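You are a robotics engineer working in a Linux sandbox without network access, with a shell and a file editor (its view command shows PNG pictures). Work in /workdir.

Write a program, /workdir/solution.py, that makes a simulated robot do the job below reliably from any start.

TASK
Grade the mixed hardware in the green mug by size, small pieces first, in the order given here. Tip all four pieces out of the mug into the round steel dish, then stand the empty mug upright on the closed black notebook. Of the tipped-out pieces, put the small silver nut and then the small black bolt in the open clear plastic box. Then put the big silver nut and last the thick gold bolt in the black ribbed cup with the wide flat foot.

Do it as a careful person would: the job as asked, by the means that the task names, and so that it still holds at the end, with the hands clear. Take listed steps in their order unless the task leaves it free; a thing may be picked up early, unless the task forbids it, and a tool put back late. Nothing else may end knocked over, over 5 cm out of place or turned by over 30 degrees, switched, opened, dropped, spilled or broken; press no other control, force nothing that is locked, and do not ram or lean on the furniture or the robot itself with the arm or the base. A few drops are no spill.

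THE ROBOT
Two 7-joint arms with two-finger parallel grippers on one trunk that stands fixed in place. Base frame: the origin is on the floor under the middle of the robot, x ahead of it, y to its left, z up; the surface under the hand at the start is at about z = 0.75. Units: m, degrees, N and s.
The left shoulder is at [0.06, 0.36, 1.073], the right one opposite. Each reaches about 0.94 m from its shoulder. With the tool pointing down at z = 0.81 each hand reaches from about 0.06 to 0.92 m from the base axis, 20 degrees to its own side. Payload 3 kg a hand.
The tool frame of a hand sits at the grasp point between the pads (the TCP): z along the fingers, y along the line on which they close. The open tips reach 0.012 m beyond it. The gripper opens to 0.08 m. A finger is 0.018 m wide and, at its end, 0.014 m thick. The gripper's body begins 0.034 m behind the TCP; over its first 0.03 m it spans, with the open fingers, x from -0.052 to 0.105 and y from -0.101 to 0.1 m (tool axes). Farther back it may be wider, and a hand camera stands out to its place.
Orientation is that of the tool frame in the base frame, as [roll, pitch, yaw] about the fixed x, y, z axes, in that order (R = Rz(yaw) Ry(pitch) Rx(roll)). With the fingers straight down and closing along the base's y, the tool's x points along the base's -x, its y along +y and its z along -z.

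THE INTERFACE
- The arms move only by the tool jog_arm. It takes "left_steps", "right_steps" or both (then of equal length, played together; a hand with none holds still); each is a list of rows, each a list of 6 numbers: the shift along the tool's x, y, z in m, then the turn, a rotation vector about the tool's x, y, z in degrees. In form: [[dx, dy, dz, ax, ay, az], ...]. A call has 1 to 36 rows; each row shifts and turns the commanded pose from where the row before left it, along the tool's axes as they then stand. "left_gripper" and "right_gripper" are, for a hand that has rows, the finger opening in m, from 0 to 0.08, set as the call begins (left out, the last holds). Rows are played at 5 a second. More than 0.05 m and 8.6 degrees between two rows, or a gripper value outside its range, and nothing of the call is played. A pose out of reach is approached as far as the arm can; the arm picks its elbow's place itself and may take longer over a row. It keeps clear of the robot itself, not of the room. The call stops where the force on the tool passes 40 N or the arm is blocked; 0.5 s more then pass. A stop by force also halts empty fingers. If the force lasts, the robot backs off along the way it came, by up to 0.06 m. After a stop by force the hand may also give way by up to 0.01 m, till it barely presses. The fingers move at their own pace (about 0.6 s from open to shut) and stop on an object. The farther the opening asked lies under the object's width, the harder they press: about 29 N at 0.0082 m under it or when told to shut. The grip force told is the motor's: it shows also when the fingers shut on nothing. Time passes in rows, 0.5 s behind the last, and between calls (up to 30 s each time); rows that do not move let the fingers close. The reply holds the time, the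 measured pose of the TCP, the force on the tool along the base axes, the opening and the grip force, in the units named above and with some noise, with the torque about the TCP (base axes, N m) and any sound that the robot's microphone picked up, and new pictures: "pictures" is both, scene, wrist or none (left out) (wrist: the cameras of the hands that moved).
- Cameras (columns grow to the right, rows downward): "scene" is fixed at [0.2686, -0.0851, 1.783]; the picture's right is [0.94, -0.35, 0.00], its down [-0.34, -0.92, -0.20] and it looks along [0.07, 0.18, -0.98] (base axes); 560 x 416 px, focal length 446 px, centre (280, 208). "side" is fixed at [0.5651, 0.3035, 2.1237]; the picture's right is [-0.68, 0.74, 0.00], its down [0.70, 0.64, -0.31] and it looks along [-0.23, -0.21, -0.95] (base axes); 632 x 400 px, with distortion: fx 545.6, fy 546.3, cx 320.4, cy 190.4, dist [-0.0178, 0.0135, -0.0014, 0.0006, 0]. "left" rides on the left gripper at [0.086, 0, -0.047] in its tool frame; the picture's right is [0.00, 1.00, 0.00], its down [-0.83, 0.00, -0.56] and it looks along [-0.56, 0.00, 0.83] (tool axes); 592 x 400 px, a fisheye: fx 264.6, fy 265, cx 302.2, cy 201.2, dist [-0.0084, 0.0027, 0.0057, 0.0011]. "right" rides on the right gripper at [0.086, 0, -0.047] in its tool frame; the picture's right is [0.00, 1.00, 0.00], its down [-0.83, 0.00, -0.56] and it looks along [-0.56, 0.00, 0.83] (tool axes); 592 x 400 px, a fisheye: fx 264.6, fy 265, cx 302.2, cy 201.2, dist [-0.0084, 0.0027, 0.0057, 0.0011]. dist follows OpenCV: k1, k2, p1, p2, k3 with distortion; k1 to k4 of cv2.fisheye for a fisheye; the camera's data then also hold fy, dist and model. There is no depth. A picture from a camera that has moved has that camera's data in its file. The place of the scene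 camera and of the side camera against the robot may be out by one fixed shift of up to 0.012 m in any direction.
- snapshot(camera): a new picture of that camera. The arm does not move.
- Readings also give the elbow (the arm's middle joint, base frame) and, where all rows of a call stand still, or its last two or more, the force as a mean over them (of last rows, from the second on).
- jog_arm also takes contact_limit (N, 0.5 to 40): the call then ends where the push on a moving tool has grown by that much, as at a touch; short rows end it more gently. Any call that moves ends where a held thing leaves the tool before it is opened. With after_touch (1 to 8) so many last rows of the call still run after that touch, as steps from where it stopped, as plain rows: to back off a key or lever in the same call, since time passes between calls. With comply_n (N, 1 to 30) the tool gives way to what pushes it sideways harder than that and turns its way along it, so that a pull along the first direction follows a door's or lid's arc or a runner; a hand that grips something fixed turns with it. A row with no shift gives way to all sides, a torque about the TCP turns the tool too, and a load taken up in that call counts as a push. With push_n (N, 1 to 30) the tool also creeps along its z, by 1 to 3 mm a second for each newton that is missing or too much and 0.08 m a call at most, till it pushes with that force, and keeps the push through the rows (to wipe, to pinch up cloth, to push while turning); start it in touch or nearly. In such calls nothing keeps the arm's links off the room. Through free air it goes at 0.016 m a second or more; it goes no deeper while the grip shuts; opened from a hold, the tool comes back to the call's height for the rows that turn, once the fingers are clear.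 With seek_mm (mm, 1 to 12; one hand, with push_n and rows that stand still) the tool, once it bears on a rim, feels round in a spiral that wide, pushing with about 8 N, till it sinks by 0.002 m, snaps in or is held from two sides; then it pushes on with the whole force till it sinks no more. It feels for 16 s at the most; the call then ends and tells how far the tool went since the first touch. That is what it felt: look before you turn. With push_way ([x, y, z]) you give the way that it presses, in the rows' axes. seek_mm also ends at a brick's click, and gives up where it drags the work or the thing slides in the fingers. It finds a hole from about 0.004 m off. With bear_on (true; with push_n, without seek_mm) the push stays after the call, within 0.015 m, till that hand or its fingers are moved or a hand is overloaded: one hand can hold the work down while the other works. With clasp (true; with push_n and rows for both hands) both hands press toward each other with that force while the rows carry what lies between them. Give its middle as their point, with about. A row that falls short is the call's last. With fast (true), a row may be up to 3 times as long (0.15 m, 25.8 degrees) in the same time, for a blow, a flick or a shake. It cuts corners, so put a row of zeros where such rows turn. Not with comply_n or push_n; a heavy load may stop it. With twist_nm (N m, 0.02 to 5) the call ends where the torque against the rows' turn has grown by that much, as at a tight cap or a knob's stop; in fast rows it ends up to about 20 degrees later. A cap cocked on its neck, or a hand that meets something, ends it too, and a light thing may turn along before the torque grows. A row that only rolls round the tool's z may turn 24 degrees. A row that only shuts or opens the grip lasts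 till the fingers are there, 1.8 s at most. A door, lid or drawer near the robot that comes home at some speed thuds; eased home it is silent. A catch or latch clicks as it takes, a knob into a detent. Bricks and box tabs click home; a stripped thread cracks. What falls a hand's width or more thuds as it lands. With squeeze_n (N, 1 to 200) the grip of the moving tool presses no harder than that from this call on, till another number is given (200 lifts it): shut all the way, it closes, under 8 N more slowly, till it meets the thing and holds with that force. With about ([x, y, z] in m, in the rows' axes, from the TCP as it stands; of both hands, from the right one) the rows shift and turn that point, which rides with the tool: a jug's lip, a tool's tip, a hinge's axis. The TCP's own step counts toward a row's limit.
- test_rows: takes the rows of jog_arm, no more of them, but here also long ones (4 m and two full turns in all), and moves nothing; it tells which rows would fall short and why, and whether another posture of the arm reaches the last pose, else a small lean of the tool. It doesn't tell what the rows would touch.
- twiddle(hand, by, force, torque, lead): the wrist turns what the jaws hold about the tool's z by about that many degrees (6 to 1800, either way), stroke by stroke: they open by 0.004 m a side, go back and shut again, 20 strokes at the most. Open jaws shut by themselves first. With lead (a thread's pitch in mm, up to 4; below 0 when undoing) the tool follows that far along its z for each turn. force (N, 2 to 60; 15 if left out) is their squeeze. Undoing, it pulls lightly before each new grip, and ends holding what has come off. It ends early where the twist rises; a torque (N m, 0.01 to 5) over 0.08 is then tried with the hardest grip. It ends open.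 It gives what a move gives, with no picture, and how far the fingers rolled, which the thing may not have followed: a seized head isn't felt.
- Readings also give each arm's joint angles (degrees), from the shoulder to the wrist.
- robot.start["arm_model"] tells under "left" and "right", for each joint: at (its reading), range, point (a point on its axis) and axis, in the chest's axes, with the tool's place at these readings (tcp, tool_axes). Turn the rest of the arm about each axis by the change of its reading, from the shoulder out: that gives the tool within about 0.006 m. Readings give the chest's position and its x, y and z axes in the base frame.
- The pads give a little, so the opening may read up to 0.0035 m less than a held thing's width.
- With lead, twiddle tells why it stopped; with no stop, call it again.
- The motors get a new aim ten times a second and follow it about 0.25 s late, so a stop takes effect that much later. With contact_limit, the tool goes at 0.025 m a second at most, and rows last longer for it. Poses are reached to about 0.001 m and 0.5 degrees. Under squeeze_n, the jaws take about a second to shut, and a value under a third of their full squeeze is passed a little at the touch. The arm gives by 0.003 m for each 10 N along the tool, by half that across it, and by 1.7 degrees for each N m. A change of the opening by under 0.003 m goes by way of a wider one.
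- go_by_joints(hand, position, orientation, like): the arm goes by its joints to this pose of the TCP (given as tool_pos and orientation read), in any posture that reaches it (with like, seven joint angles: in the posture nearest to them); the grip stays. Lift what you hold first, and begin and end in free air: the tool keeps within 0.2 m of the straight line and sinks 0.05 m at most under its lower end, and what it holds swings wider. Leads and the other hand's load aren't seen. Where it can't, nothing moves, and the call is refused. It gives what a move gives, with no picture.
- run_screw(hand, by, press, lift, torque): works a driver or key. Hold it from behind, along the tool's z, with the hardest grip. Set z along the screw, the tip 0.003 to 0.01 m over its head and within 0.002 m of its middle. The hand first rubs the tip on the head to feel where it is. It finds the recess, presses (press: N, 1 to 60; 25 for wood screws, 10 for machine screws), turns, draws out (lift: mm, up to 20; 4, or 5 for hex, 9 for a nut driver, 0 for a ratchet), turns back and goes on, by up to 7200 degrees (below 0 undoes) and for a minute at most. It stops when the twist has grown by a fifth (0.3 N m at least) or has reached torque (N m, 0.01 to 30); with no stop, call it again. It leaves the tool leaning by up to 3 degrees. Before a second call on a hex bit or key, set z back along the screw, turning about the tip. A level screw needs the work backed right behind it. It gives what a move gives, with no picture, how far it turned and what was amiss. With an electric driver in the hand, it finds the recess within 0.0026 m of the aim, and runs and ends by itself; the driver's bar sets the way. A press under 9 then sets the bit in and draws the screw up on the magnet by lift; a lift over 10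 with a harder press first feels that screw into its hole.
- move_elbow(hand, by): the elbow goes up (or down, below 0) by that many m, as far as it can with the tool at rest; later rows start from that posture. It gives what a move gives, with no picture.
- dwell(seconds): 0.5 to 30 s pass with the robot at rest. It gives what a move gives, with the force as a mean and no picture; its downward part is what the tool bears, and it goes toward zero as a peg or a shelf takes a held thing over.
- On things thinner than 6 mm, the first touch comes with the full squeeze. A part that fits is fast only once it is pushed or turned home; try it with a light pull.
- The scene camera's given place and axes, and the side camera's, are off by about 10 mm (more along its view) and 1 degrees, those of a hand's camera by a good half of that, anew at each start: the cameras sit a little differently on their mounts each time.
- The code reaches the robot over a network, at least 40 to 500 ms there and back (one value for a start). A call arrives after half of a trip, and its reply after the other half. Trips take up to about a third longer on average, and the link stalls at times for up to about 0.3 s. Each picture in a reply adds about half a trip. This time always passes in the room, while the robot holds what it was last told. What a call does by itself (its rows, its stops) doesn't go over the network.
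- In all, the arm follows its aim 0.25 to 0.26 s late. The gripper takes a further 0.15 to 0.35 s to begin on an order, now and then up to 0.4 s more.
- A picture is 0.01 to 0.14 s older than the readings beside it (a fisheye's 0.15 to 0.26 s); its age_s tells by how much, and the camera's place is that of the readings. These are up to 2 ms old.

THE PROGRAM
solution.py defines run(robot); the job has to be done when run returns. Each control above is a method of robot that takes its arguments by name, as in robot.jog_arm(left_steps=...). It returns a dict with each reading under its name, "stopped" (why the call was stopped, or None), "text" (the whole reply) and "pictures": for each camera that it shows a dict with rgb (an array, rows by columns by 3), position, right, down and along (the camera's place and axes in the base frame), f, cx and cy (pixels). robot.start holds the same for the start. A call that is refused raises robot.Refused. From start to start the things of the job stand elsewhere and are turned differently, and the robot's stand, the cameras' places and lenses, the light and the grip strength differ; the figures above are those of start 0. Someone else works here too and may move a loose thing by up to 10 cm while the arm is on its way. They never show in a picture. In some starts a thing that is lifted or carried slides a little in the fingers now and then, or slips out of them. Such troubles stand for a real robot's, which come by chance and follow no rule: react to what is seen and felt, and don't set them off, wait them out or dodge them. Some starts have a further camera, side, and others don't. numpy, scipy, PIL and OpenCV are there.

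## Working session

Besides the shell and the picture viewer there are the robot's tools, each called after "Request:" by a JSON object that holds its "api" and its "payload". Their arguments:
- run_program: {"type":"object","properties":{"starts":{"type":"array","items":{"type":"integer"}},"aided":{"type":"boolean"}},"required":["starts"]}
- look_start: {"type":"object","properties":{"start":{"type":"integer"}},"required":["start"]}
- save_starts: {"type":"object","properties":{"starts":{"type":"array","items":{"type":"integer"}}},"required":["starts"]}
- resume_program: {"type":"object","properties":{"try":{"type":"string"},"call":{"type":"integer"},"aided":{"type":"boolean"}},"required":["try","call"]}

Start 0 reads:
time_s: 0.0
left_tool_pos: [0.4896, 0.1659, 1.1279]
left_orientation: [-180.0, 0.0, 180.0]
left_contact_force: [-0.3, 0.3, -0.5]
left_ft_torque: [0.0, 0.01, 0.02]
left_width: 0.0801
left_finger_force: 0.0
left_joint angles: [14.9, -15.5, 8.7, 126.9, 2.5, 68.5, 22.3]
left_elbow: [0.0538, 0.3497, 1.3997]
right_tool_pos: [0.4643, -0.2538, 1.1552]
right_orientation: [180.0, 0.0, 180.0]
right_contact_force: [-0.3, -0.3, 0.1]
right_ft_torque: [-0.01, 0.04, 0.01]
right_width: 0.0798
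right_finger_force: 0.1
right_joint angles: [6.7, -25.7, 6.9, 132.2, 3.1, 73.3, 12.0]
right_elbow: [-0.0036, -0.3595, 1.3939]
chest position: [0.0002, 0.0, 1.0731]
chest axes: [[1.0, 0.0, 0.0], [0.0, 1.0, 0.0], [0.0, 0.0, 1.0]]
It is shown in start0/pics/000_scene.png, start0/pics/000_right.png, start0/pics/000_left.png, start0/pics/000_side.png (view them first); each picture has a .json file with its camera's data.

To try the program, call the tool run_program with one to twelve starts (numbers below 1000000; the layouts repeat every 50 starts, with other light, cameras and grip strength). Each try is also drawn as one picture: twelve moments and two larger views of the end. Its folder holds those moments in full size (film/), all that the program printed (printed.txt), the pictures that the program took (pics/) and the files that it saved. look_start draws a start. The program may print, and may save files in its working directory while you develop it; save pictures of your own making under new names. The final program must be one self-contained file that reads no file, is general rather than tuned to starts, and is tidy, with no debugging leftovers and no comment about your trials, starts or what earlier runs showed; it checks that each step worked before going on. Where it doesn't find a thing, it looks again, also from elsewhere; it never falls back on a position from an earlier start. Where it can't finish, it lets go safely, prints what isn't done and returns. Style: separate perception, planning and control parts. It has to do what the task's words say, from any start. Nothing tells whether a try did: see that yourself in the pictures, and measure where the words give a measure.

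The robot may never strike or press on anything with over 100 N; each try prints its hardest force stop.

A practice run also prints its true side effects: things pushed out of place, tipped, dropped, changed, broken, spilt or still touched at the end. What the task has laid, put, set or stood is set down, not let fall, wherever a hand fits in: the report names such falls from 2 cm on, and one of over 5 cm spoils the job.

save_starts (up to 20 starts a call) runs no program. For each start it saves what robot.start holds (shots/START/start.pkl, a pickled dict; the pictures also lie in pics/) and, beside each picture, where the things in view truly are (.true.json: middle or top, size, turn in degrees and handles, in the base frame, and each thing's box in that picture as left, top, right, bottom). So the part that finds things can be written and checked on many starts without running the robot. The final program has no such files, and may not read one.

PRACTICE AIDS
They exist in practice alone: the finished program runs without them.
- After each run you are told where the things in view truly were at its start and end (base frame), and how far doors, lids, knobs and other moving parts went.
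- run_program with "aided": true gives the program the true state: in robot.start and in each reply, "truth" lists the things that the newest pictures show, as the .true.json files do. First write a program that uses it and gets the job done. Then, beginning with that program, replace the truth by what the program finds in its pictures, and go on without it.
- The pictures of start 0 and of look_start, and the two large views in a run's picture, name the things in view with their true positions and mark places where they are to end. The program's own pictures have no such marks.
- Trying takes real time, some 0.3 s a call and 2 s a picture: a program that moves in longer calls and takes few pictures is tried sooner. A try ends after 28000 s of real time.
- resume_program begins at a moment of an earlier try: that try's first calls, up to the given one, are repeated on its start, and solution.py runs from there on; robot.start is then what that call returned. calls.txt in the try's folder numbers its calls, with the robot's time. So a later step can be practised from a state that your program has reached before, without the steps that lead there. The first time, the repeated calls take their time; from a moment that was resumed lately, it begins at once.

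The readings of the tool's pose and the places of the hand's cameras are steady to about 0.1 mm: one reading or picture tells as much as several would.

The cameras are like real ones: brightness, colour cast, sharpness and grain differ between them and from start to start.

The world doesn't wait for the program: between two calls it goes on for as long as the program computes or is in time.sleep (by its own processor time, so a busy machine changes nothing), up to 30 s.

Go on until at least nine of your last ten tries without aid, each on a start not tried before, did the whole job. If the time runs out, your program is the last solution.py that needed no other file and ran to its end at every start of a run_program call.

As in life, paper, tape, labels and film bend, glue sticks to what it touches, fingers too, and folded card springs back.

```bash
cd /workdir; ls -laR . | head -50; cat start0/pics/*.json; nproc; free -g; python3 -c "import cv2, scipy, numpy; print(cv2.__version__, scipy.__version__, numpy.__version__)"; pip list 2>/dev/null
```

```text
.:
total 16
drwxr-xr-x  4 agent agent 4096 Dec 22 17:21 .
drwxr-xr-x 22 root  root  4096 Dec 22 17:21 ..
drwxr-xr-x  2 agent agent 4096 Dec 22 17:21 pics
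drwxr-xr-x  3 agent agent 4096 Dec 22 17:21 start0

./pics:
total 8
drwxr-xr-x 2 agent agent 4096 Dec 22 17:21 .
drwxr-xr-x 4 agent agent 4096 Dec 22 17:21 ..

./start0:
total 12
drwxr-xr-x 3 agent agent 4096 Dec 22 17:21 .
drwxr-xr-x 4 agent agent 4096 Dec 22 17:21 ..
drwxr-xr-x 2 agent agent 4096 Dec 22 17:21 pics

./start0/pics:
total 1368
drwxr-xr-x 2 agent agent   4096 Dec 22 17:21 .
drwxr-xr-x 3 agent agent   4096 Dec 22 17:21 ..
-rw-r--r-- 1 agent agent    269 Jan  1  1970 000_left.json
-rw-r--r-- 1 agent agent 309566 Jan  1  1970 000_left.png
-rw-r--r-- 1 agent agent    274 Jan  1  1970 000_right.json
-rw-r--r-- 1 agent agent 350680 Jan  1  1970 000_right.png
-rw-r--r-- 1 agent agent    197 Jan  1  1970 000_scene.json
-rw-r--r-- 1 agent agent 340548 Jan  1  1970 000_scene.png
-rw-r--r-- 1 agent agent    275 Jan  1  1970 000_side.json
-rw-r--r-- 1 agent agent 366386 Jan  1  1970 000_side.png
{"position": [0.4028, 0.1654, 1.1765], "right": [0.0002, 1.0, 0.0001], "down": [0.8266, -0.0002, 0.5628], "along": [0.5628, -0.0, -0.8266], "f": 264.6, "cx": 302.2, "cy": 201.2, "fy": 265.0, "dist": [-0.0084, 0.0027, 0.0057, 0.0011], "model": "fisheye", "age_s": 0.208}{"position": [0.3795, -0.2535, 1.2022], "right": [0.0002, 1.0, -0.0001], "down": [0.8265, -0.0001, 0.5629], "along": [0.5629, -0.0002, -0.8265], "f": 264.6, "cx": 302.2, "cy": 201.2, "fy": 265.0, "dist": [-0.0084, 0.0027, 0.0057, 0.0011], "model": "fisheye", "age_s": 0.209}{"position": [0.2686, -0.0851, 1.783], "right": [0.9379, -0.347, 0.0], "down": [-0.3402, -0.9196, -0.1965], "along": [0.0682, 0.1843, -0.9805], "f": 445.8, "cx": 280.0, "cy": 208.0, "age_s": 0.125}{"position": [0.5651, 0.3035, 2.1237], "right": [-0.6774, 0.7356, 0.0], "down": [0.6986, 0.6433, -0.3131], "along": [-0.2303, -0.2121, -0.9497], "f":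 545.6, "cx": 320.4, "cy": 190.4, "fy": 546.3, "dist": [-0.0178, 0.0135, -0.0014, 0.0006, 0], "model": "radial", "age_s": 0.1}2
               total        used        free      shared  buff/cache   available
Mem:               3           0           3           0           0           3
Swap:              0           0           0
4.12.0 1.16.1 2.3.5
```

View /workdir/start0/pics/000_scene.png

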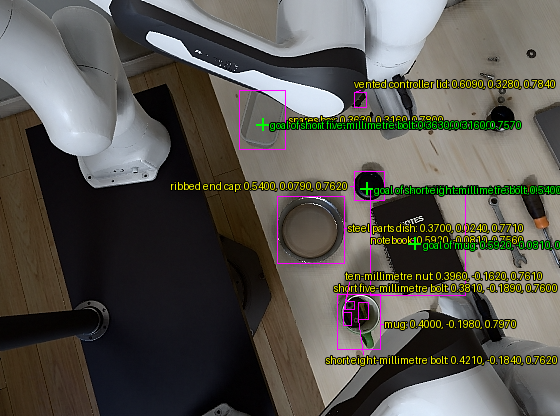

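View /workdir/start0/pics/000_side.png

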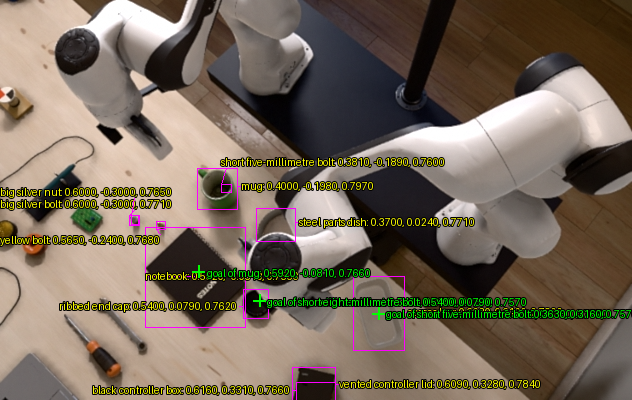

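View /workdir/start0/pics/000_left.png

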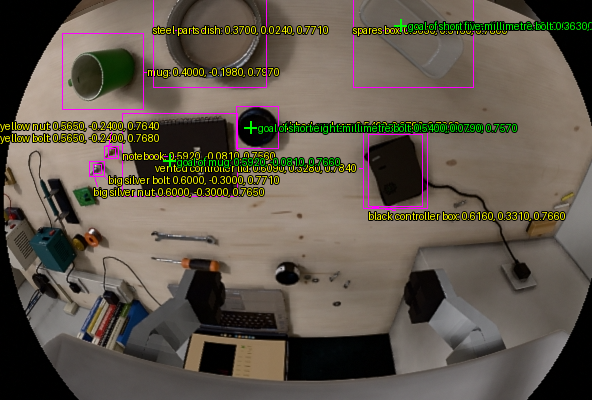

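View /workdir/start0/pics/000_right.png

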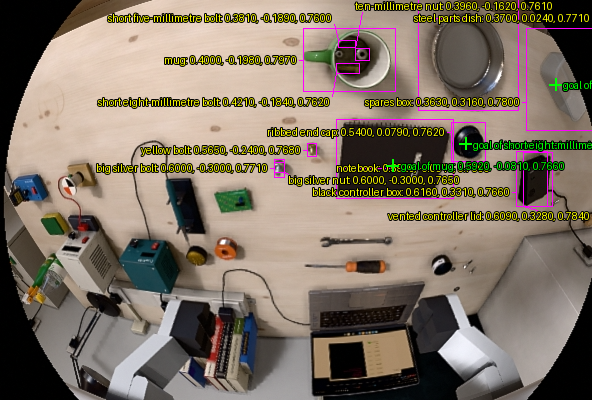

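Request:
{"api": "save_starts", "payload": {"starts": [0,1,2,3,4,5,6,7,8,9,10,11,12,13,14,15,16,17,18,19]}}

```text
shots/0: start.pkl, pics/000_scene.true.json, pics/000_right.true.json, pics/000_left.true.json, pics/000_side.true.json
shots/1: start.pkl, pics/000_scene.true.json, pics/000_right.true.json, pics/000_left.true.json, pics/000_side.true.json
shots/2: start.pkl, pics/000_scene.true.json, pics/000_right.true.json, pics/000_left.true.json, pics/000_side.true.json
shots/3: start.pkl, pics/000_scene.true.json, pics/000_right.true.json, pics/000_left.true.json, pics/000_side.true.json
shots/4: start.pkl, pics/000_scene.true.json, pics/000_right.true.json, pics/000_left.true.json, pics/000_side.true.json
shots/5: start.pkl, pics/000_scene.true.json, pics/000_right.true.json, pics/000_left.true.json, pics/000_side.true.json
shots/6: start.pkl, pics/000_scene.true.json, pics/000_right.true.json, pics/000_left.true.json, pics/000_side.true.json
shots/7: start.pkl, pics/000_scene.true.json, pics/000_right.true.json, pics/000_left.true.json, pics/000_side.true.json
shots/8: start.pkl, pics/000_scene.true.json, pics/000_right.true.json, pics/000_left.true.json, pics/000_side.true.json
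shots/9: start.pkl, pics/000_scene.true.json, pics/000_right.true.json, pics/000_left.true.json, pics/000_side.true.json
shots/10: start.pkl, pics/000_scene.true.json, pics/000_right.true.json, pics/000_left.true.json, pics/000_side.true.json
shots/11: start.pkl, pics/000_scene.true.json, pics/000_right.true.json, pics/000_left.true.json, pics/000_side.true.json
shots/12: start.pkl, pics/000_scene.true.json, pics/000_right.true.json, pics/000_left.true.json, pics/000_side.true.json
shots/13: start.pkl, pics/000_scene.true.json, pics/000_right.true.json, pics/000_left.true.json, pics/000_side.true.json
shots/14: start.pkl, pics/000_scene.true.json, pics/000_right.true.json, pics/000_left.true.json, pics/000_side.true.json
shots/15: start.pkl, pics/000_scene.true.json, pics/000_right.true.json, pics/000_left.true.json, pics/000_side.true.json
shots/16: start.pkl, pics/000_scene.true.json, pics/000_right.true.json, pics/000_left.true.json, pics/000_side.true.json
shots/17: start.pkl, pics/000_scene.true.json, pics/000_right.true.json, pics/000_left.true.json, pics/000_side.true.json
shots/18: start.pkl, pics/000_scene.true.json, pics/000_right.true.json, pics/000_left.true.json, pics/000_side.true.json
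shots/19: start.pkl, pics/000_scene.true.json, pics/000_right.true.json, pics/000_left.true.json, pics/000_side.true.json
```

```bash
cd /workdir; ls shots/0 shots/0/pics; cat shots/0/pics/000_right.true.json; echo; python3 -c "
import pickle
d=pickle.load(open('shots/0/start.pkl','rb'))
for k,v in d.items():
    if k=='pictures':
        for c,p in v.items(): print(c,{a:(b if a!='rgb' else b.shape) for a,b in p.items()})
    else: print(k,v)
"
```

```text
shots/0:
pics
start.pkl

shots/0/pics:
000_left.json
000_left.png
000_left.true.json
000_right.json
000_right.png
000_right.true.json
000_scene.json
000_scene.png
000_scene.true.json
000_side.json
000_side.png
000_side.true.json
{"time_s": 0.0, "things": [{"name": "mug", "centre": [0.4, -0.198, 0.797], "size": [0.116, 0.078, 0.095], "yaw": -90.0, "tilt": 0, "foot_top_z": [0.75, 0.845], "handles": [[0.4, -0.252, 0.805]], "box": [303, 28, 395, 91]}, {"name": "steel parts dish", "centre": [0.37, 0.024, 0.771], "size": [0.15, 0.146, 0.042], "yaw": 33.0, "tilt": 0, "foot_top_z": [0.75, 0.792], "box": [418, -1, 518, 110]}, {"name": "notebook", "centre": [0.592, -0.081, 0.756], "size": [0.155, 0.21, 0.013], "yaw": -1.0, "tilt": 0, "foot_top_z": [0.75, 0.763], "box": [336, 119, 453, 198]}, {"name": "spares box", "centre": [0.363, 0.316, 0.78], "size": [0.162, 0.09, 0.061], "yaw": 57.0, "tilt": 0, "foot_top_z": [0.75, 0.811], "box": [526, 28, 598, 130]}, {"name": "short five-millimetre bolt", "centre": [0.381, -0.189, 0.76], "size": [0.028, 0.009, 0.008], "yaw": -85.0, "tilt": 3, "foot_top_z": [0.755, 0.765], "box": [338, 40, 355, 47]}, {"name": "ten-millimetre nut", "centre": [0.396, -0.162, 0.761], "size": [0.02, 0.017, 0.008], "yaw": -90.0, "tilt": 0, "foot_top_z": [0.757, 0.765], "box": [355, 48, 369, 60]}, {"name": "ribbed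 end cap", "centre": [0.54, 0.079, 0.762], "size": [0.071, 0.071, 0.024], "yaw": -100.0, "tilt": 0, "foot_top_z": [0.75, 0.774], "box": [451, 122, 485, 161]}, {"name": "short eight-millimetre bolt", "centre": [0.421, -0.184, 0.762], "size": [0.035, 0.015, 0.013], "yaw": -90.0, "tilt": 5, "foot_top_z": [0.754, 0.77], "box": [336, 63, 359, 73]}, {"name": "vented controller lid", "centre": [0.609, 0.328, 0.784], "size": [0.084, 0.122, 0.004], "yaw": -61.0, "tilt": 0, "foot_top_z": [0.782, 0.786], "box": [523, 152, 552, 206]}, {"name": "yellow bolt", "centre": [0.565, -0.24, 0.768], "size": [0.015, 0.013, 0.035], "yaw": -78.0, "tilt": 0, "foot_top_z": [0.75, 0.785], "box": [307, 143, 316, 156]}, {"name": "yellow nut", "centre": [0.565, -0.24, 0.764], "size": [0.015, 0.013, 0.006], "yaw": -78.0, "tilt": 0, "foot_top_z": [0.76, 0.767]}, {"name": "big silver bolt", "centre": [0.6, -0.3, 0.771], "size": [0.02, 0.017, 0.041], "yaw": -78.0, "tilt": 0, "foot_top_z": [0.75, 0.791], "box": [274, 159, 284, 177]}, {"name": "big silver nut", "centre": [0.6, -0.3, 0.765], "size": [0.02, 0.017, 0.008], "yaw": -78.0, "tilt": 0, "foot_top_z": [0.761, 0.769], "box": [274, 162, 284, 172]}, {"name": "black controller box", "centre": [0.616, 0.331, 0.766], "size": [0.08, 0.118, 0.032], "yaw": -69.0, "tilt": 0, "foot_top_z": [0.75, 0.782], "box": [516, 151, 547, 206]}]}
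stopped None
text time_s: 0.0
left_tool_pos: [0.4896, 0.1659, 1.1279]
left_orientation: [-180.0, 0.0, 180.0]
left_contact_force: [-0.3, 0.3, -0.5]
left_ft_torque: [0.0, 0.01, 0.02]
left_width: 0.0801
left_finger_force: 0.0
left_joint angles: [14.9, -15.5, 8.7, 126.9, 2.5, 68.5, 22.3]
left_elbow: [0.0538, 0.3497, 1.3997]
right_tool_pos: [0.4643, -0.2538, 1.1552]
right_orientation: [180.0, 0.0, 180.0]
right_contact_force: [-0.3, -0.3, 0.1]
right_ft_torque: [-0.01, 0.04, 0.01]
right_width: 0.0798
right_finger_force: 0.1
right_joint angles: [6.7, -25.7, 6.9, 132.2, 3.1, 73.3, 12.0]
right_elbow: [-0.0036, -0.3595, 1.3939]
chest position: [0.0002, 0.0, 1.0731]
chest axes: [[1.0, 0.0, 0.0], [0.0, 1.0, 0.0], [0.0, 0.0, 1.0]]
time_s 0.0
left_tool_pos [0.4896, 0.1659, 1.1279]
left_orientation [-180.0, 0.0, 180.0]
left_contact_force [-0.3, 0.3, -0.5]
left_ft_torque [0.0, 0.01, 0.02]
left_width 0.0801
left_finger_force 0.0
left_joint angles [14.9, -15.5, 8.7, 126.9, 2.5, 68.5, 22.3]
left_elbow [0.0538, 0.3497, 1.3997]
right_tool_pos [0.4643, -0.2538, 1.1552]
right_orientation [180.0, 0.0, 180.0]
right_contact_force [-0.3, -0.3, 0.1]
right_ft_torque [-0.01, 0.04, 0.01]
right_width 0.0798
right_finger_force 0.1
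right_joint angles [6.7, -25.7, 6.9, 132.2, 3.1, 73.3, 12.0]
right_elbow [-0.0036, -0.3595, 1.3939]
chest position [0.0002, 0.0, 1.0731]
chest axes [[1.0, 0.0, 0.0], [0.0, 1.0, 0.0], [0.0, 0.0, 1.0]]
scene {'position': array([ 0.2686, -0.0851,  1.783 ]), 'right': array([ 0.9379, -0.347 ,  0.    ]), 'down': array([-0.3402, -0.9196, -0.1965]), 'along': array([ 0.0682,  0.1843, -0.9805]), 'f': 445.8, 'cx': 280.0, 'cy': 208.0, 'age_s': 0.125, 'rgb': (416, 560, 3)}
right {'position': array([ 0.3795, -0.2535,  1.2022]), 'right': array([ 2.e-04,  1.e+00, -1.e-04]), 'down': array([ 8.265e-01, -1.000e-04,  5.629e-01]), 'along': array([ 5.629e-01, -2.000e-04, -8.265e-01]), 'f': 264.6, 'cx': 302.2, 'cy': 201.2, 'fy': 265.0, 'dist': array([-0.0084,  0.0027,  0.0057,  0.0011]), 'model': 'fisheye', 'age_s': 0.209, 'rgb': (400, 592, 3)}
left {'position': array([0.4028, 0.1654, 1.1765]), 'right': array([2.e-04, 1.e+00, 1.e-04]), 'down': array([ 8.266e-01, -2.000e-04,  5.628e-01]), 'along': array([ 0.5628, -0.    , -0.8266]), 'f': 264.6, 'cx': 302.2, 'cy': 201.2, 'fy': 265.0, 'dist': array([-0.0084,  0.0027,  0.0057,  0.0011]), 'model': 'fisheye', 'age_s': 0.208, 'rgb': (400, 592, 3)}
side {'position': array([0.5651, 0.3035, 2.1237]), 'right': array([-0.6774,  0.7356,  0.    ]), 'down': array([ 0.6986,  0.6433, -0.3131]), 'along': array([-0.2303, -0.2121, -0.9497]), 'f': 545.6, 'cx': 320.4, 'cy': 190.4, 'fy': 546.3, 'dist': array([-0.0178,  0.0135, -0.0014,  0.0006,  0.    ]), 'model': 'radial', 'age_s': 0.1, 'rgb': (400, 632, 3)}
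arm_model {'left': {'at': [14.86, -15.5, 8.68, 126.89, 2.48, 68.46, 22.32], 'range': [[-164.0, 164.0], [-99.0, 99.0], [-164.0, 164.0], [6.0, 174.0], [-164.0, 164.0], [-33.0, 179.0], [-209.0, 119.0]], 'point': [[0.06, 0.36, 0.0], [0.06, 0.36, 0.0], [-0.0216, 0.3817, 0.3045], [0.0511, 0.3495, 0.3263], [0.4082, 0.1991, 0.262], [0.4082, 0.1991, 0.262], [0.4896, 0.1657, 0.155]], 'axis': [[0.0, 0.0, -1.0], [0.2565, 0.9666, 0.0], [0.2583, -0.0685, -0.9636], [0.3941, 0.9182, 0.0403], [-0.8605, 0.3532, 0.3671], [0.3797, 0.9251, 0.0001], [0.0, -0.0001, 1.0]], 'slides': [False, False, False, False, False, False, False], 'tcp': [0.4896, 0.1657, 0.055], 'tool_axes': [[-1.0, 0.0, 0.0], [0.0, 1.0, 0.0001], [0.0, 0.0001, -1.0]]}, 'right': {'at': [6.66, -25.69, 6.86, 132.22, 3.1, 73.34, 11.96], 'range': [[-164.0, 164.0], [-99.0, 99.0], [-164.0, 164.0], [6.0, 174.0], [-164.0, 164.0], [-33.0, 179.0], [-209.0, 119.0]], 'point': [[0.06, -0.36, 0.0], [0.06, -0.36, 0.0], [-0.0761, -0.3759, 0.2848], [-0.0039, -0.3575, 0.3203], [0.3782, -0.272, 0.2891], [0.3782, -0.272, 0.2891], [0.4643, -0.2538, 0.1821]], 'axis': [[0.0, 0.0, 1.0], [-0.1159, 0.9933, 0.0], [-0.4306, -0.0503, 0.9011], [-0.2221, 0.9737, -0.0518], [0.9372, 0.1985, -0.2867], [-0.2072, 0.9783, 0.0], [0.0, 0.0, -1.0]], 'slides': [False, False, False, False, False, False, False], 'tcp': [0.4643, -0.2538, 0.0821], 'tool_axes': [[-1.0, 0.0, 0.0], [0.0, 1.0, 0.0], [0.0, 0.0, -1.0]]}}
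```

Request:
{"api": "save_starts", "payload": {"starts": [20,21,22,23,24,25,26,27,28,29,30,31,32,33,34,35,36,37,38,39]}}

```text
shots/20: start.pkl, pics/000_scene.true.json, pics/000_right.true.json, pics/000_left.true.json, pics/000_side.true.json
shots/21: start.pkl, pics/000_scene.true.json, pics/000_right.true.json, pics/000_left.true.json, pics/000_side.true.json
shots/22: start.pkl, pics/000_scene.true.json, pics/000_right.true.json, pics/000_left.true.json, pics/000_side.true.json
shots/23: start.pkl, pics/000_scene.true.json, pics/000_right.true.json, pics/000_left.true.json, pics/000_side.true.json
shots/24: start.pkl, pics/000_scene.true.json, pics/000_right.true.json, pics/000_left.true.json, pics/000_side.true.json
shots/25: start.pkl, pics/000_scene.true.json, pics/000_right.true.json, pics/000_left.true.json, pics/000_side.true.json
shots/26: start.pkl, pics/000_scene.true.json, pics/000_right.true.json, pics/000_left.true.json, pics/000_side.true.json
shots/27: start.pkl, pics/000_scene.true.json, pics/000_right.true.json, pics/000_left.true.json, pics/000_side.true.json
shots/28: start.pkl, pics/000_scene.true.json, pics/000_right.true.json, pics/000_left.true.json, pics/000_side.true.json
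shots/29: start.pkl, pics/000_scene.true.json, pics/000_right.true.json, pics/000_left.true.json, pics/000_side.true.json
shots/30: start.pkl, pics/000_scene.true.json, pics/000_right.true.json, pics/000_left.true.json, pics/000_side.true.json
shots/31: start.pkl, pics/000_scene.true.json, pics/000_right.true.json, pics/000_left.true.json, pics/000_side.true.json
shots/32: start.pkl, pics/000_scene.true.json, pics/000_right.true.json, pics/000_left.true.json, pics/000_side.true.json
shots/33: start.pkl, pics/000_scene.true.json, pics/000_right.true.json, pics/000_left.true.json, pics/000_side.true.json
shots/34: start.pkl, pics/000_scene.true.json, pics/000_right.true.json, pics/000_left.true.json, pics/000_side.true.json
shots/35: start.pkl, pics/000_scene.true.json, pics/000_right.true.json, pics/000_left.true.json, pics/000_side.true.json
shots/36: start.pkl, pics/000_scene.true.json, pics/000_right.true.json, pics/000_left.true.json, pics/000_side.true.json
shots/37: start.pkl, pics/000_scene.true.json, pics/000_right.true.json, pics/000_left.true.json, pics/000_side.true.json
shots/38: start.pkl, pics/000_scene.true.json, pics/000_right.true.json, pics/000_left.true.json, pics/000_side.true.json
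shots/39: start.pkl, pics/000_scene.true.json, pics/000_right.true.json, pics/000_left.true.json, pics/000_side.true.json
```

```bash
cd /workdir; mkdir -p dev; cat > dev/tr.py <<'E'
import json,glob,pickle,sys
import numpy as np
def truth(s):
    T={}
    for f in glob.glob(f'/workdir/shots/{s}/pics/*.true.json'):
        for t in json.load(open(f))['things']:
            T.setdefault(t['name'],t)
    return T
def start(s): return pickle.load(open(f'/workdir/shots/{s}/start.pkl','rb'))
if __name__=='__main__':
  for s in range(int(sys.argv[1]),int(sys.argv[2])):
    T=truth(s); d=start(s)
    print('---',s,list(d['pictures']),d['left_tool_pos'],d['right_tool_pos'],d['chest position'])
    for n in ['mug','steel parts dish','notebook','spares box','ribbed end cap']:
        t=T.get(n)
        if t: print('  ',n,t['centre'],t['size'],t['yaw'],t.get('handles',''),t['foot_top_z'])
        else: print('  ',n,'MISSING')
    print('  ',[n for n in T if n not in ['mug','steel parts dish','notebook','spares box','ribbed end cap']])
E
python3 dev/tr.py 0 14
```

```text
--- 0 ['scene', 'right', 'left', 'side'] [0.4896, 0.1659, 1.1279] [0.4643, -0.2538, 1.1552] [0.0002, 0.0, 1.0731]
   mug [0.4, -0.198, 0.797] [0.116, 0.078, 0.095] -90.0 [[0.4, -0.252, 0.805]] [0.75, 0.845]
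   steel parts dish [0.37, 0.024, 0.771] [0.15, 0.146, 0.042] 33.0  [0.75, 0.792]
   notebook [0.592, -0.081, 0.756] [0.155, 0.21, 0.013] -1.0  [0.75, 0.763]
   spares box [0.363, 0.316, 0.78] [0.162, 0.09, 0.061] 57.0  [0.75, 0.811]
   ribbed end cap [0.54, 0.079, 0.762] [0.071, 0.071, 0.024] -100.0  [0.75, 0.774]
   ['short five-millimetre bolt', 'ten-millimetre nut', 'short eight-millimetre bolt', 'vented controller lid', 'yellow bolt', 'yellow nut', 'big silver bolt', 'big silver nut', 'black controller box']
--- 1 ['scene', 'right', 'left', 'side'] [0.6104, 0.1215, 1.1622] [0.5452, -0.4078, 1.1103] [-0.0001, 0.0001, 1.073]
   mug [0.35, -0.248, 0.797] [0.116, 0.078, 0.095] -90.0 [[0.35, -0.302, 0.805]] [0.75, 0.845]
   steel parts dish [0.338, -0.016, 0.771] [0.15, 0.146, 0.042] 34.0  [0.75, 0.792]
   notebook [0.622, -0.145, 0.756] [0.155, 0.21, 0.013] -13.0  [0.75, 0.763]
   spares box [0.336, 0.389, 0.78] [0.162, 0.09, 0.061] -31.0  [0.75, 0.811]
   ribbed end cap [0.745, 0.218, 0.762] [0.071, 0.071, 0.024] 31.0  [0.75, 0.774]
   ['ten-millimetre nut', 'big silver bolt', 'big silver nut', 'soldering iron', 'green circuit board', 'yellow bolt', 'yellow nut', 'soldering iron rest', 'vented controller lid', 'solder reel', 'soldering iron cord']
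--- 2 ['scene', 'right', 'left', 'side'] [0.5726, 0.2069, 1.1674] [0.4574, -0.2571, 1.1652] [-0.0002, 0.0001, 1.0728]
   mug [0.35, -0.198, 0.797] [0.116, 0.078, 0.095] -90.0 [[0.35, -0.252, 0.805]] [0.75, 0.845]
   steel parts dish [0.294, 0.067, 0.771] [0.15, 0.146, 0.042] -150.0  [0.75, 0.792]
   notebook [0.589, -0.098, 0.756] [0.155, 0.21, 0.013] 96.0  [0.75, 0.763]
   spares box [0.305, 0.292, 0.78] [0.162, 0.09, 0.061] 23.0  [0.75, 0.811]
   ribbed end cap [0.551, 0.195, 0.762] [0.071, 0.071, 0.024] 150.0  [0.75, 0.774]
   ['six-millimetre nut', 'short five-millimetre bolt', 'ten-millimetre nut', 'short eight-millimetre bolt', 'vented controller lid', 'yellow bolt', 'yellow nut', 'big silver bolt', 'big silver nut', 'black controller box']
--- 3 ['scene', 'right', 'left', 'side'] [0.3335, 0.0408, 1.1297] [0.467, -0.4576, 1.1541] [-0.0, 0.0, 1.0729]
   mug [0.35, -0.298, 0.797] [0.116, 0.078, 0.095] -90.0 [[0.35, -0.352, 0.805]] [0.75, 0.845]
   steel parts dish [0.4, 0.067, 0.771] [0.15, 0.146, 0.042] -92.0  [0.75, 0.792]
   notebook [0.636, -0.178, 0.756] [0.155, 0.21, 0.013] 1.0  [0.75, 0.763]
   spares box [0.378, 0.37, 0.78] [0.162, 0.09, 0.061] -122.0  [0.75, 0.811]
   ribbed end cap [0.59, 0.078, 0.762] [0.071, 0.071, 0.024] -143.0  [0.75, 0.774]
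   ['ten-millimetre nut', 'short eight-millimetre bolt', 'big silver bolt', 'big silver nut', 'yellow bolt', 'soldering iron', 'green circuit board']
--- 4 ['scene', 'right', 'left', 'side'] [0.6509, 0.1637, 1.1647] [0.5403, -0.326, 1.1129] [0.0001, 0.0, 1.0731]
   mug [0.35, -0.198, 0.797] [0.116, 0.078, 0.095] -90.0 [[0.35, -0.252, 0.805]] [0.75, 0.845]
   steel parts dish [0.403, 0.142, 0.771] [0.15, 0.146, 0.042] -82.0  [0.75, 0.792]
   notebook [0.582, -0.081, 0.756] [0.155, 0.21, 0.013] -171.0  [0.75, 0.763]
   spares box [0.372, 0.341, 0.78] [0.162, 0.09, 0.061] 76.0  [0.75, 0.811]
   ribbed end cap [0.584, 0.192, 0.762] [0.071, 0.071, 0.024] -22.0  [0.75, 0.774]
   ['short five-millimetre bolt', 'ten-millimetre nut', 'short eight-millimetre bolt', 'big silver bolt', 'big silver nut', 'yellow bolt', 'yellow nut', 'green circuit board', 'soldering iron', 'soldering iron rest', 'vented controller lid']
--- 5 ['scene', 'right', 'left', 'side'] [0.4079, 0.0466, 1.0827] [0.4749, -0.4481, 1.0956] [-0.0002, 0.0001, 1.0729]
   mug [0.35, -0.248, 0.797] [0.116, 0.078, 0.095] -90.0 [[0.35, -0.302, 0.805]] [0.75, 0.845]
   steel parts dish [0.408, 0.041, 0.771] [0.15, 0.146, 0.042] 99.0  [0.75, 0.792]
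   notebook [0.56, -0.16, 0.756] [0.155, 0.21, 0.013] -90.0  [0.75, 0.763]
   spares box [0.297, 0.216, 0.78] [0.162, 0.09, 0.061] 180.0  [0.75, 0.811]
   ribbed end cap [0.565, 0.117, 0.762] [0.071, 0.071, 0.024] 35.0  [0.75, 0.774]
   ['short five-millimetre bolt', 'ten-millimetre nut', 'short eight-millimetre bolt', 'big silver bolt', 'big silver nut', 'soldering iron', 'yellow bolt', 'yellow nut', 'green circuit board', 'soldering iron rest', 'vented controller lid']
--- 6 ['scene', 'right', 'left', 'side'] [0.3332, 0.042, 1.1376] [0.4196, -0.3094, 1.0856] [-0.0001, 0.0, 1.0731]
   mug [0.35, -0.248, 0.797] [0.116, 0.078, 0.095] -90.0 [[0.35, -0.302, 0.805]] [0.75, 0.845]
   steel parts dish [0.391, 0.094, 0.771] [0.15, 0.146, 0.042] -50.0  [0.75, 0.792]
   notebook [0.542, -0.162, 0.756] [0.155, 0.21, 0.013] 81.0  [0.75, 0.763]
   spares box [0.325, 0.347, 0.78] [0.162, 0.09, 0.061] 26.0  [0.75, 0.811]
   ribbed end cap [0.733, 0.063, 0.762] [0.071, 0.071, 0.024] 117.0  [0.75, 0.774]
   ['six-millimetre nut', 'short five-millimetre bolt', 'ten-millimetre nut', 'short eight-millimetre bolt', 'yellow bolt', 'big silver bolt', 'big silver nut', 'green circuit board', 'soldering iron']
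--- 7 ['scene', 'right', 'left', 'side'] [0.5491, 0.0892, 1.1294] [0.4959, -0.4799, 1.1364] [-0.0, 0.0002, 1.073]
   mug [0.35, -0.248, 0.797] [0.116, 0.078, 0.095] -90.0 [[0.35, -0.302, 0.805]] [0.75, 0.845]
   steel parts dish [0.317, -0.054, 0.771] [0.15, 0.146, 0.042] -124.0  [0.75, 0.792]
   notebook [0.587, -0.151, 0.756] [0.155, 0.21, 0.013] -82.0  [0.75, 0.763]
   spares box [0.325, 0.25, 0.78] [0.162, 0.09, 0.061] -124.0  [0.75, 0.811]
   ribbed end cap [0.686, 0.034, 0.762] [0.071, 0.071, 0.024] -4.0  [0.75, 0.774]
   ['short five-millimetre bolt', 'ten-millimetre nut', 'short eight-millimetre bolt', 'soldering iron', 'vented controller lid', 'big silver bolt', 'big silver nut', 'green circuit board', 'black controller box', 'yellow bolt', 'soldering iron rest']
--- 8 ['scene', 'right', 'left', 'side'] [0.5483, 0.2277, 1.1124] [0.5605, -0.3002, 1.0943] [-0.0001, -0.0002, 1.0729]
   mug [0.4, -0.198, 0.797] [0.116, 0.078, 0.095] -90.0 [[0.4, -0.252, 0.805]] [0.75, 0.845]
   steel parts dish [0.335, 0.067, 0.771] [0.15, 0.146, 0.042] -73.0  [0.75, 0.792]
   notebook [0.582, -0.017, 0.756] [0.155, 0.21, 0.013] -65.0  [0.75, 0.763]
   spares box [0.394, 0.461, 0.78] [0.162, 0.09, 0.061] 55.0  [0.75, 0.811]
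   ribbed end cap [0.641, 0.194, 0.762] [0.071, 0.071, 0.024] 108.0  [0.75, 0.774]
   ['short five-millimetre bolt', 'ten-millimetre nut', 'short eight-millimetre bolt', 'big silver bolt', 'big silver nut', 'yellow bolt', 'yellow nut', 'vented controller lid', 'green circuit board', 'black controller box', 'soldering iron']
--- 9 ['scene', 'right', 'left', 'side'] [0.3331, 0.0428, 1.134] [0.4636, -0.2863, 1.0965] [-0.0003, 0.0001, 1.0729]
   mug [0.35, -0.248, 0.797] [0.116, 0.078, 0.095] -90.0 [[0.35, -0.302, 0.805]] [0.75, 0.845]
   steel parts dish [0.303, -0.012, 0.771] [0.15, 0.146, 0.042] -9.0  [0.75, 0.792]
   notebook [0.58, -0.143, 0.756] [0.155, 0.21, 0.013] -3.0  [0.75, 0.763]
   spares box [0.363, 0.386, 0.78] [0.162, 0.09, 0.061] -49.0  [0.75, 0.811]
   ribbed end cap [0.689, 0.108, 0.762] [0.071, 0.071, 0.024] 6.0  [0.75, 0.774]
   ['six-millimetre nut', 'short five-millimetre bolt', 'ten-millimetre nut', 'short eight-millimetre bolt', 'yellow bolt', 'big silver bolt', 'big silver nut', 'green circuit board', 'soldering iron']
--- 10 ['scene', 'right', 'left', 'side'] [0.5603, 0.0384, 1.1163] [0.4067, -0.3633, 1.1211] [0.0, -0.0001, 1.0728]
   mug [0.35, -0.298, 0.797] [0.116, 0.078, 0.095] -90.0 [[0.35, -0.352, 0.805]] [0.75, 0.845]
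   steel parts dish [0.315, -0.098, 0.771] [0.15, 0.146, 0.042] 64.0  [0.75, 0.792]
   notebook [0.56, -0.21, 0.756] [0.155, 0.21, 0.013] -90.0  [0.75, 0.763]
   spares box [0.293, 0.388, 0.78] [0.162, 0.09, 0.061] -107.0  [0.75, 0.811]
   ribbed end cap [0.55, -0.035, 0.762] [0.071, 0.071, 0.024] -48.0  [0.75, 0.774]
   ['short five-millimetre bolt', 'ten-millimetre nut', 'short eight-millimetre bolt', 'yellow bolt', 'yellow nut', 'vented controller lid', 'big silver bolt', 'big silver nut', 'black controller box', 'green circuit board', 'small black pot']
--- 11 ['scene', 'right', 'left', 'side'] [0.4092, 0.0319, 1.0805] [0.39, -0.4443, 1.1143] [0.0, -0.0001, 1.0731]
   mug [0.35, -0.298, 0.797] [0.116, 0.078, 0.095] -90.0 [[0.35, -0.352, 0.805]] [0.75, 0.845]
   steel parts dish [0.34, -0.107, 0.771] [0.15, 0.146, 0.042] -134.0  [0.75, 0.792]
   notebook [0.586, -0.201, 0.756] [0.155, 0.21, 0.013] -1.0  [0.75, 0.763]
   spares box [0.367, 0.144, 0.78] [0.162, 0.09, 0.061] -36.0  [0.75, 0.811]
   ribbed end cap [0.726, 0.156, 0.762] [0.071, 0.071, 0.024] -19.0  [0.75, 0.774]
   ['short five-millimetre bolt', 'ten-millimetre nut', 'short eight-millimetre bolt', 'vented controller lid', 'big silver bolt', 'yellow bolt', 'big silver nut', 'yellow nut', 'black controller box', 'soldering iron', 'green circuit board']
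--- 12 ['scene', 'right', 'left', 'side'] [0.6218, 0.0002, 1.0881] [0.4883, -0.4675, 1.0915] [0.0, 0.0, 1.0731]
   mug [0.35, -0.298, 0.797] [0.116, 0.078, 0.095] -90.0 [[0.35, -0.352, 0.805]] [0.75, 0.845]
   steel parts dish [0.308, -0.096, 0.771] [0.15, 0.146, 0.042] -143.0  [0.75, 0.792]
   notebook [0.6, -0.201, 0.756] [0.155, 0.21, 0.013] 77.0  [0.75, 0.763]
   spares box [0.303, 0.219, 0.78] [0.162, 0.09, 0.061] -129.0  [0.75, 0.811]
   ribbed end cap [0.491, 0.055, 0.762] [0.071, 0.071, 0.024] -126.0  [0.75, 0.774]
   ['short five-millimetre bolt', 'ten-millimetre nut', 'short eight-millimetre bolt', 'big silver bolt', 'big silver nut', 'yellow bolt', 'yellow nut', 'soldering iron', 'green circuit board', 'vented controller lid', 'small black pot']
--- 13 ['scene', 'right', 'left', 'side'] [0.4059, 0.0622, 1.111] [0.558, -0.4061, 1.0944] [0.0002, 0.0001, 1.073]
   mug [0.35, -0.248, 0.797] [0.116, 0.078, 0.095] -90.0 [[0.35, -0.302, 0.805]] [0.75, 0.845]
   steel parts dish [0.287, -0.001, 0.771] [0.15, 0.146, 0.042] 179.0  [0.75, 0.792]
   notebook [0.586, -0.102, 0.756] [0.155, 0.21, 0.013] 5.0  [0.75, 0.763]
   spares box [0.38, 0.212, 0.78] [0.162, 0.09, 0.061] -107.0  [0.75, 0.811]
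   ribbed end cap [0.737, 0.151, 0.762] [0.071, 0.071, 0.024] 89.0  [0.75, 0.774]
   ['short five-millimetre bolt', 'ten-millimetre nut', 'short eight-millimetre bolt', 'big silver bolt', 'big silver nut', 'green circuit board', 'soldering iron', 'yellow bolt', 'yellow nut', 'soldering iron rest', 'solder reel']
```

```bash
cd /workdir; cat > dev/sum.py <<'E'
from tr import *
for s in range(40):
    T=truth(s); d=start(s)
    f=lambda n: ('%5.2f %5.2f %4d'%(T[n]['centre'][0],T[n]['centre'][1],T[n]['yaw'])) if n in T else 'none'
    print('%2d'%s,len(d['pictures']),'| mug',f('mug'),'| dish',f('steel parts dish'),'| nb',f('notebook'),'| box',f('spares box'),'| cap',f('ribbed end cap'),'|',T['mug']['foot_top_z'], T['mug']['size'])
names={}
for s in range(40):
    for n,t in truth(s).items(): names.setdefault(n,[]).append(t)
for n,l in names.items():
    c=np.array([t['centre'] for t in l]); print(n,len(l),c.min(0),c.max(0),l[0]['size'])
E
cd dev; python3 sum.py; python3 - <<'E'
import cv2,numpy as np
from tr import *
ims=[]
for s in range(12):
    ims.append(start(s)['pictures']['scene']['rgb'][:,:,::-1])
h=max(i.shape[0] for i in ims); w=max(i.shape[1] for i in ims)
print([i.shape for i in ims])
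ims=[cv2.copyMakeBorder(i,0,h-i.shape[0],0,w-i.shape[1],cv2.BORDER_CONSTANT) for i in ims]
cv2.imwrite('/tmp/a.png',np.vstack([np.hstack(ims[i:i+3]) for i in range(0,12,3)]))
E
```

```text
 0 4 | mug  0.40 -0.20  -90 | dish  0.37  0.02   33 | nb  0.59 -0.08   -1 | box  0.36  0.32   57 | cap  0.54  0.08 -100 | [0.75, 0.845] [0.116, 0.078, 0.095]
 1 4 | mug  0.35 -0.25  -90 | dish  0.34 -0.02   34 | nb  0.62 -0.14  -13 | box  0.34  0.39  -31 | cap  0.74  0.22   31 | [0.75, 0.845] [0.116, 0.078, 0.095]
 2 4 | mug  0.35 -0.20  -90 | dish  0.29  0.07 -150 | nb  0.59 -0.10   96 | box  0.30  0.29   23 | cap  0.55  0.20  150 | [0.75, 0.845] [0.116, 0.078, 0.095]
 3 4 | mug  0.35 -0.30  -90 | dish  0.40  0.07  -92 | nb  0.64 -0.18    1 | box  0.38  0.37 -122 | cap  0.59  0.08 -143 | [0.75, 0.845] [0.116, 0.078, 0.095]
 4 4 | mug  0.35 -0.20  -90 | dish  0.40  0.14  -82 | nb  0.58 -0.08 -171 | box  0.37  0.34   76 | cap  0.58  0.19  -22 | [0.75, 0.845] [0.116, 0.078, 0.095]
 5 4 | mug  0.35 -0.25  -90 | dish  0.41  0.04   99 | nb  0.56 -0.16  -90 | box  0.30  0.22  180 | cap  0.56  0.12   35 | [0.75, 0.845] [0.116, 0.078, 0.095]
 6 4 | mug  0.35 -0.25  -90 | dish  0.39  0.09  -50 | nb  0.54 -0.16   81 | box  0.33  0.35   26 | cap  0.73  0.06  117 | [0.75, 0.845] [0.116, 0.078, 0.095]
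 7 4 | mug  0.35 -0.25  -90 | dish  0.32 -0.05 -124 | nb  0.59 -0.15  -82 | box  0.33  0.25 -124 | cap  0.69  0.03   -4 | [0.75, 0.845] [0.116, 0.078, 0.095]
 8 4 | mug  0.40 -0.20  -90 | dish  0.34  0.07  -73 | nb  0.58 -0.02  -65 | box  0.39  0.46   55 | cap  0.64  0.19  108 | [0.75, 0.845] [0.116, 0.078, 0.095]
 9 4 | mug  0.35 -0.25  -90 | dish  0.30 -0.01   -9 | nb  0.58 -0.14   -3 | box  0.36  0.39  -49 | cap  0.69  0.11    6 | [0.75, 0.845] [0.116, 0.078, 0.095]
10 4 | mug  0.35 -0.30  -90 | dish  0.32 -0.10   64 | nb  0.56 -0.21  -90 | box  0.29  0.39 -107 | cap  0.55 -0.04  -48 | [0.75, 0.845] [0.116, 0.078, 0.095]
11 4 | mug  0.35 -0.30  -90 | dish  0.34 -0.11 -134 | nb  0.59 -0.20   -1 | box  0.37  0.14  -36 | cap  0.73  0.16  -19 | [0.75, 0.845] [0.116, 0.078, 0.095]
12 4 | mug  0.35 -0.30  -90 | dish  0.31 -0.10 -143 | nb  0.60 -0.20   77 | box  0.30  0.22 -129 | cap  0.49  0.06 -126 | [0.75, 0.845] [0.116, 0.078, 0.095]
13 4 | mug  0.35 -0.25  -90 | dish  0.29 -0.00  179 | nb  0.59 -0.10    5 | box  0.38  0.21 -107 | cap  0.74  0.15   89 | [0.75, 0.845] [0.116, 0.078, 0.095]
14 4 | mug  0.40 -0.25  -90 | dish  0.45  0.04  -25 | nb  0.63 -0.18  -89 | box  0.38  0.36  168 | cap  0.72  0.03 -140 | [0.75, 0.845] [0.116, 0.078, 0.095]
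15 4 | mug  0.35 -0.25  -90 | dish  0.30 -0.05  125 | nb  0.56 -0.03    5 | box  0.36  0.30  133 | cap  0.75  0.04  103 | [0.75, 0.845] [0.116, 0.078, 0.095]
16 4 | mug  0.55 -0.25  -90 | dish  0.56  0.05   86 | nb  0.80 -0.13  -14 | box  0.55  0.39   25 | cap  0.69  0.10  -15 | [0.75, 0.845] [0.116, 0.078, 0.095]
17 4 | mug  0.35 -0.25  -90 | dish  0.36 -0.02   -2 | nb  0.63 -0.17 -175 | box  0.31  0.22  -46 | cap  0.53  0.08   96 | [0.75, 0.845] [0.116, 0.078, 0.095]
18 4 | mug  0.35 -0.30  -90 | dish  0.30 -0.08   46 | nb  0.59 -0.17  -82 | box  0.30  0.20  -94 | cap  0.77  0.12  -89 | [0.75, 0.845] [0.116, 0.078, 0.095]
19 4 | mug  0.35 -0.25  -90 | dish  0.30 -0.07  -15 | nb  0.60 -0.12  177 | box  0.33  0.30   61 | cap  0.51  0.07   80 | [0.75, 0.845] [0.116, 0.078, 0.095]
20 4 | mug  0.35 -0.20  -90 | dish  0.41  0.07   87 | nb  0.56 -0.11  -90 | box  0.37  0.39 -140 | cap  0.64  0.09  -73 | [0.75, 0.845] [0.116, 0.078, 0.095]
21 4 | mug  0.35 -0.25  -90 | dish  0.42  0.11  100 | nb  0.58 -0.14   92 | box  0.34  0.36   83 | cap  0.74  0.12  151 | [0.75, 0.845] [0.116, 0.078, 0.095]
22 4 | mug  0.35 -0.25  -90 | dish  0.34 -0.04   99 | nb  0.58 -0.14 -172 | box  0.38  0.29   88 | cap  0.55  0.15  162 | [0.75, 0.845] [0.116, 0.078, 0.095]
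23 4 | mug  0.35 -0.25  -90 | dish  0.36 -0.08 -178 | nb  0.57 -0.11   98 | box  0.31  0.31 -166 | cap  0.54  0.09    0 | [0.75, 0.845] [0.116, 0.078, 0.095]
24 4 | mug  0.35 -0.25  -90 | dish  0.32 -0.04  -45 | nb  0.56 -0.11  -91 | box  0.28  0.26 -145 | cap  0.73  0.15 -179 | [0.75, 0.845] [0.116, 0.078, 0.095]
25 4 | mug  0.40 -0.30  -90 | dish  0.37 -0.14   87 | nb  0.59 -0.16  178 | box  0.45  0.41 -177 | cap  0.65  0.04  -10 | [0.75, 0.845] [0.116, 0.078, 0.095]
26 4 | mug  0.40 -0.30  -90 | dish  0.36 -0.05 -156 | nb  0.62 -0.20   87 | box  0.43  0.28  -82 | cap  0.80  0.15   88 | [0.75, 0.845] [0.116, 0.078, 0.095]
27 4 | mug  0.35 -0.20  -90 | dish  0.32 -0.04  -85 | nb  0.59 -0.06   12 | box  0.36  0.23 -108 | cap  0.73  0.20   97 | [0.75, 0.845] [0.116, 0.078, 0.095]
28 4 | mug  0.40 -0.25  -90 | dish  0.38 -0.01   68 | nb  0.61 -0.12   90 | box  0.43  0.36  179 | cap  0.54  0.10 -126 | [0.75, 0.845] [0.116, 0.078, 0.095]
29 4 | mug  0.35 -0.20  -90 | dish  0.34 -0.00  120 | nb  0.58 -0.06 -164 | box  0.36  0.33  -95 | cap  0.53  0.17  129 | [0.75, 0.845] [0.116, 0.078, 0.095]
30 4 | mug  0.40 -0.25  -90 | dish  0.38 -0.01 -173 | nb  0.61 -0.14   73 | box  0.35  0.29  175 | cap  0.76  0.10   29 | [0.75, 0.845] [0.116, 0.078, 0.095]
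31 4 | mug  0.35 -0.30  -90 | dish  0.28  0.10  179 | nb  0.59 -0.17 -102 | box  0.39  0.33   53 | cap  0.66 -0.01   40 | [0.75, 0.845] [0.116, 0.078, 0.095]
32 4 | mug  0.35 -0.25  -90 | dish  0.33 -0.01   73 | nb  0.56 -0.18  -86 | box  0.34  0.31   52 | cap  0.79 -0.03  113 | [0.75, 0.845] [0.116, 0.078, 0.095]
33 4 | mug  0.40 -0.25  -90 | dish  0.34  0.03 -151 | nb  0.59 -0.16   -3 | box  0.36  0.23 -159 | cap  0.81  0.18  -58 | [0.75, 0.845] [0.116, 0.078, 0.095]
34 4 | mug  0.40 -0.30  -90 | dish  0.45 -0.02    0 | nb  0.68 -0.17    3 | box  0.38  0.34  -97 | cap  0.70  0.11 -110 | [0.75, 0.845] [0.116, 0.078, 0.095]
35 4 | mug  0.35 -0.30  -90 | dish  0.31 -0.12  164 | nb  0.60 -0.19  170 | box  0.29  0.18   64 | cap  0.54  0.10  -51 | [0.75, 0.845] [0.116, 0.078, 0.095]
36 4 | mug  0.40 -0.20  -90 | dish  0.38 -0.03  165 | nb  0.64 -0.10  102 | box  0.34  0.36  156 | cap  0.78  0.14   85 | [0.75, 0.845] [0.116, 0.078, 0.095]
37 4 | mug  0.50 -0.20  -90 | dish  0.58  0.07    8 | nb  0.71 -0.13   90 | box  0.50  0.24    5 | cap  0.83  0.11   35 | [0.75, 0.845] [0.116, 0.078, 0.095]
38 4 | mug  0.40 -0.25  -90 | dish  0.41  0.04  -30 | nb  0.64 -0.06  -14 | box  0.36  0.25  -12 | cap  0.68  0.15  161 | [0.75, 0.845] [0.116, 0.078, 0.095]
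39 4 | mug  0.35 -0.25  -90 | dish  0.34 -0.03  111 | nb  0.61 -0.15   -6 | box  0.38  0.39  -21 | cap  0.50  0.07  101 | [0.75, 0.845] [0.116, 0.078, 0.095]
mug 40 [ 0.35  -0.298  0.797] [ 0.55  -0.198  0.797] [0.116, 0.078, 0.095]
steel parts dish 40 [ 0.284 -0.144  0.771] [0.578 0.142 0.771] [0.15, 0.146, 0.042]
notebook 40 [ 0.542 -0.21   0.756] [ 0.803 -0.017  0.756] [0.155, 0.21, 0.013]
spares box 40 [0.285 0.144 0.78 ] [0.552 0.461 0.78 ] [0.162, 0.09, 0.061]
short five-millimetre bolt 34 [ 0.331 -0.289  0.76 ] [ 0.481 -0.189  0.76 ] [0.028, 0.009, 0.008]
ten-millimetre nut 40 [ 0.346 -0.262  0.761] [ 0.546 -0.162  0.761] [0.02, 0.017, 0.008]
ribbed end cap 40 [ 0.491 -0.035  0.762] [0.83  0.218 0.762] [0.071, 0.071, 0.024]
short eight-millimetre bolt 39 [ 0.371 -0.284  0.762] [ 0.571 -0.184  0.762] [0.035, 0.015, 0.013]
vented controller lid 29 [0.559 0.228 0.784] [0.709 0.328 0.784] [0.084, 0.122, 0.004]
yellow bolt 40 [ 0.515 -0.34   0.768] [ 0.715 -0.24   0.768] [0.015, 0.013, 0.035]
yellow nut 34 [ 0.515 -0.34   0.764] [ 0.715 -0.24   0.764] [0.015, 0.013, 0.006]
big silver bolt 40 [ 0.55  -0.4    0.771] [ 0.75  -0.3    0.771] [0.02, 0.017, 0.041]
big silver nut 40 [ 0.55  -0.4    0.765] [ 0.75  -0.3    0.765] [0.02, 0.017, 0.008]
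black controller box 20 [0.566 0.231 0.766] [0.716 0.331 0.766] [0.08, 0.118, 0.032]
soldering iron 28 [ 0.644 -0.615  0.793] [ 0.794 -0.515  0.793] [0.014, 0.178, 0.014]
green circuit board 32 [ 0.63 -0.5   0.76] [ 0.78 -0.4   0.76] [0.07, 0.05, 0.021]
soldering iron rest 9 [ 0.65  -0.615  0.778] [ 0.7   -0.515  0.778] [0.06, 0.15, 0.056]
solder reel 2 [ 0.765 -0.49   0.762] [ 0.765 -0.49   0.762] [0.052, 0.052, 0.024]
[(416, 560, 3), (416, 560, 3), (416, 560, 3), (416, 560, 3), (416, 560, 3), (416, 560, 3), (416, 560, 3), (416, 560, 3), (416, 560, 3), (416, 560, 3), (416, 560, 3), (416, 560, 3)]Traceback (most recent call last):
  File "/workdir/dev/sum.py", line 10, in <module>
    c=np.array([t['centre'] for t in l]); print(n,len(l),c.min(0),c.max(0),l[0]['size'])
                                                                           ~~~~^^^^^^^^
KeyError: 'size'
```

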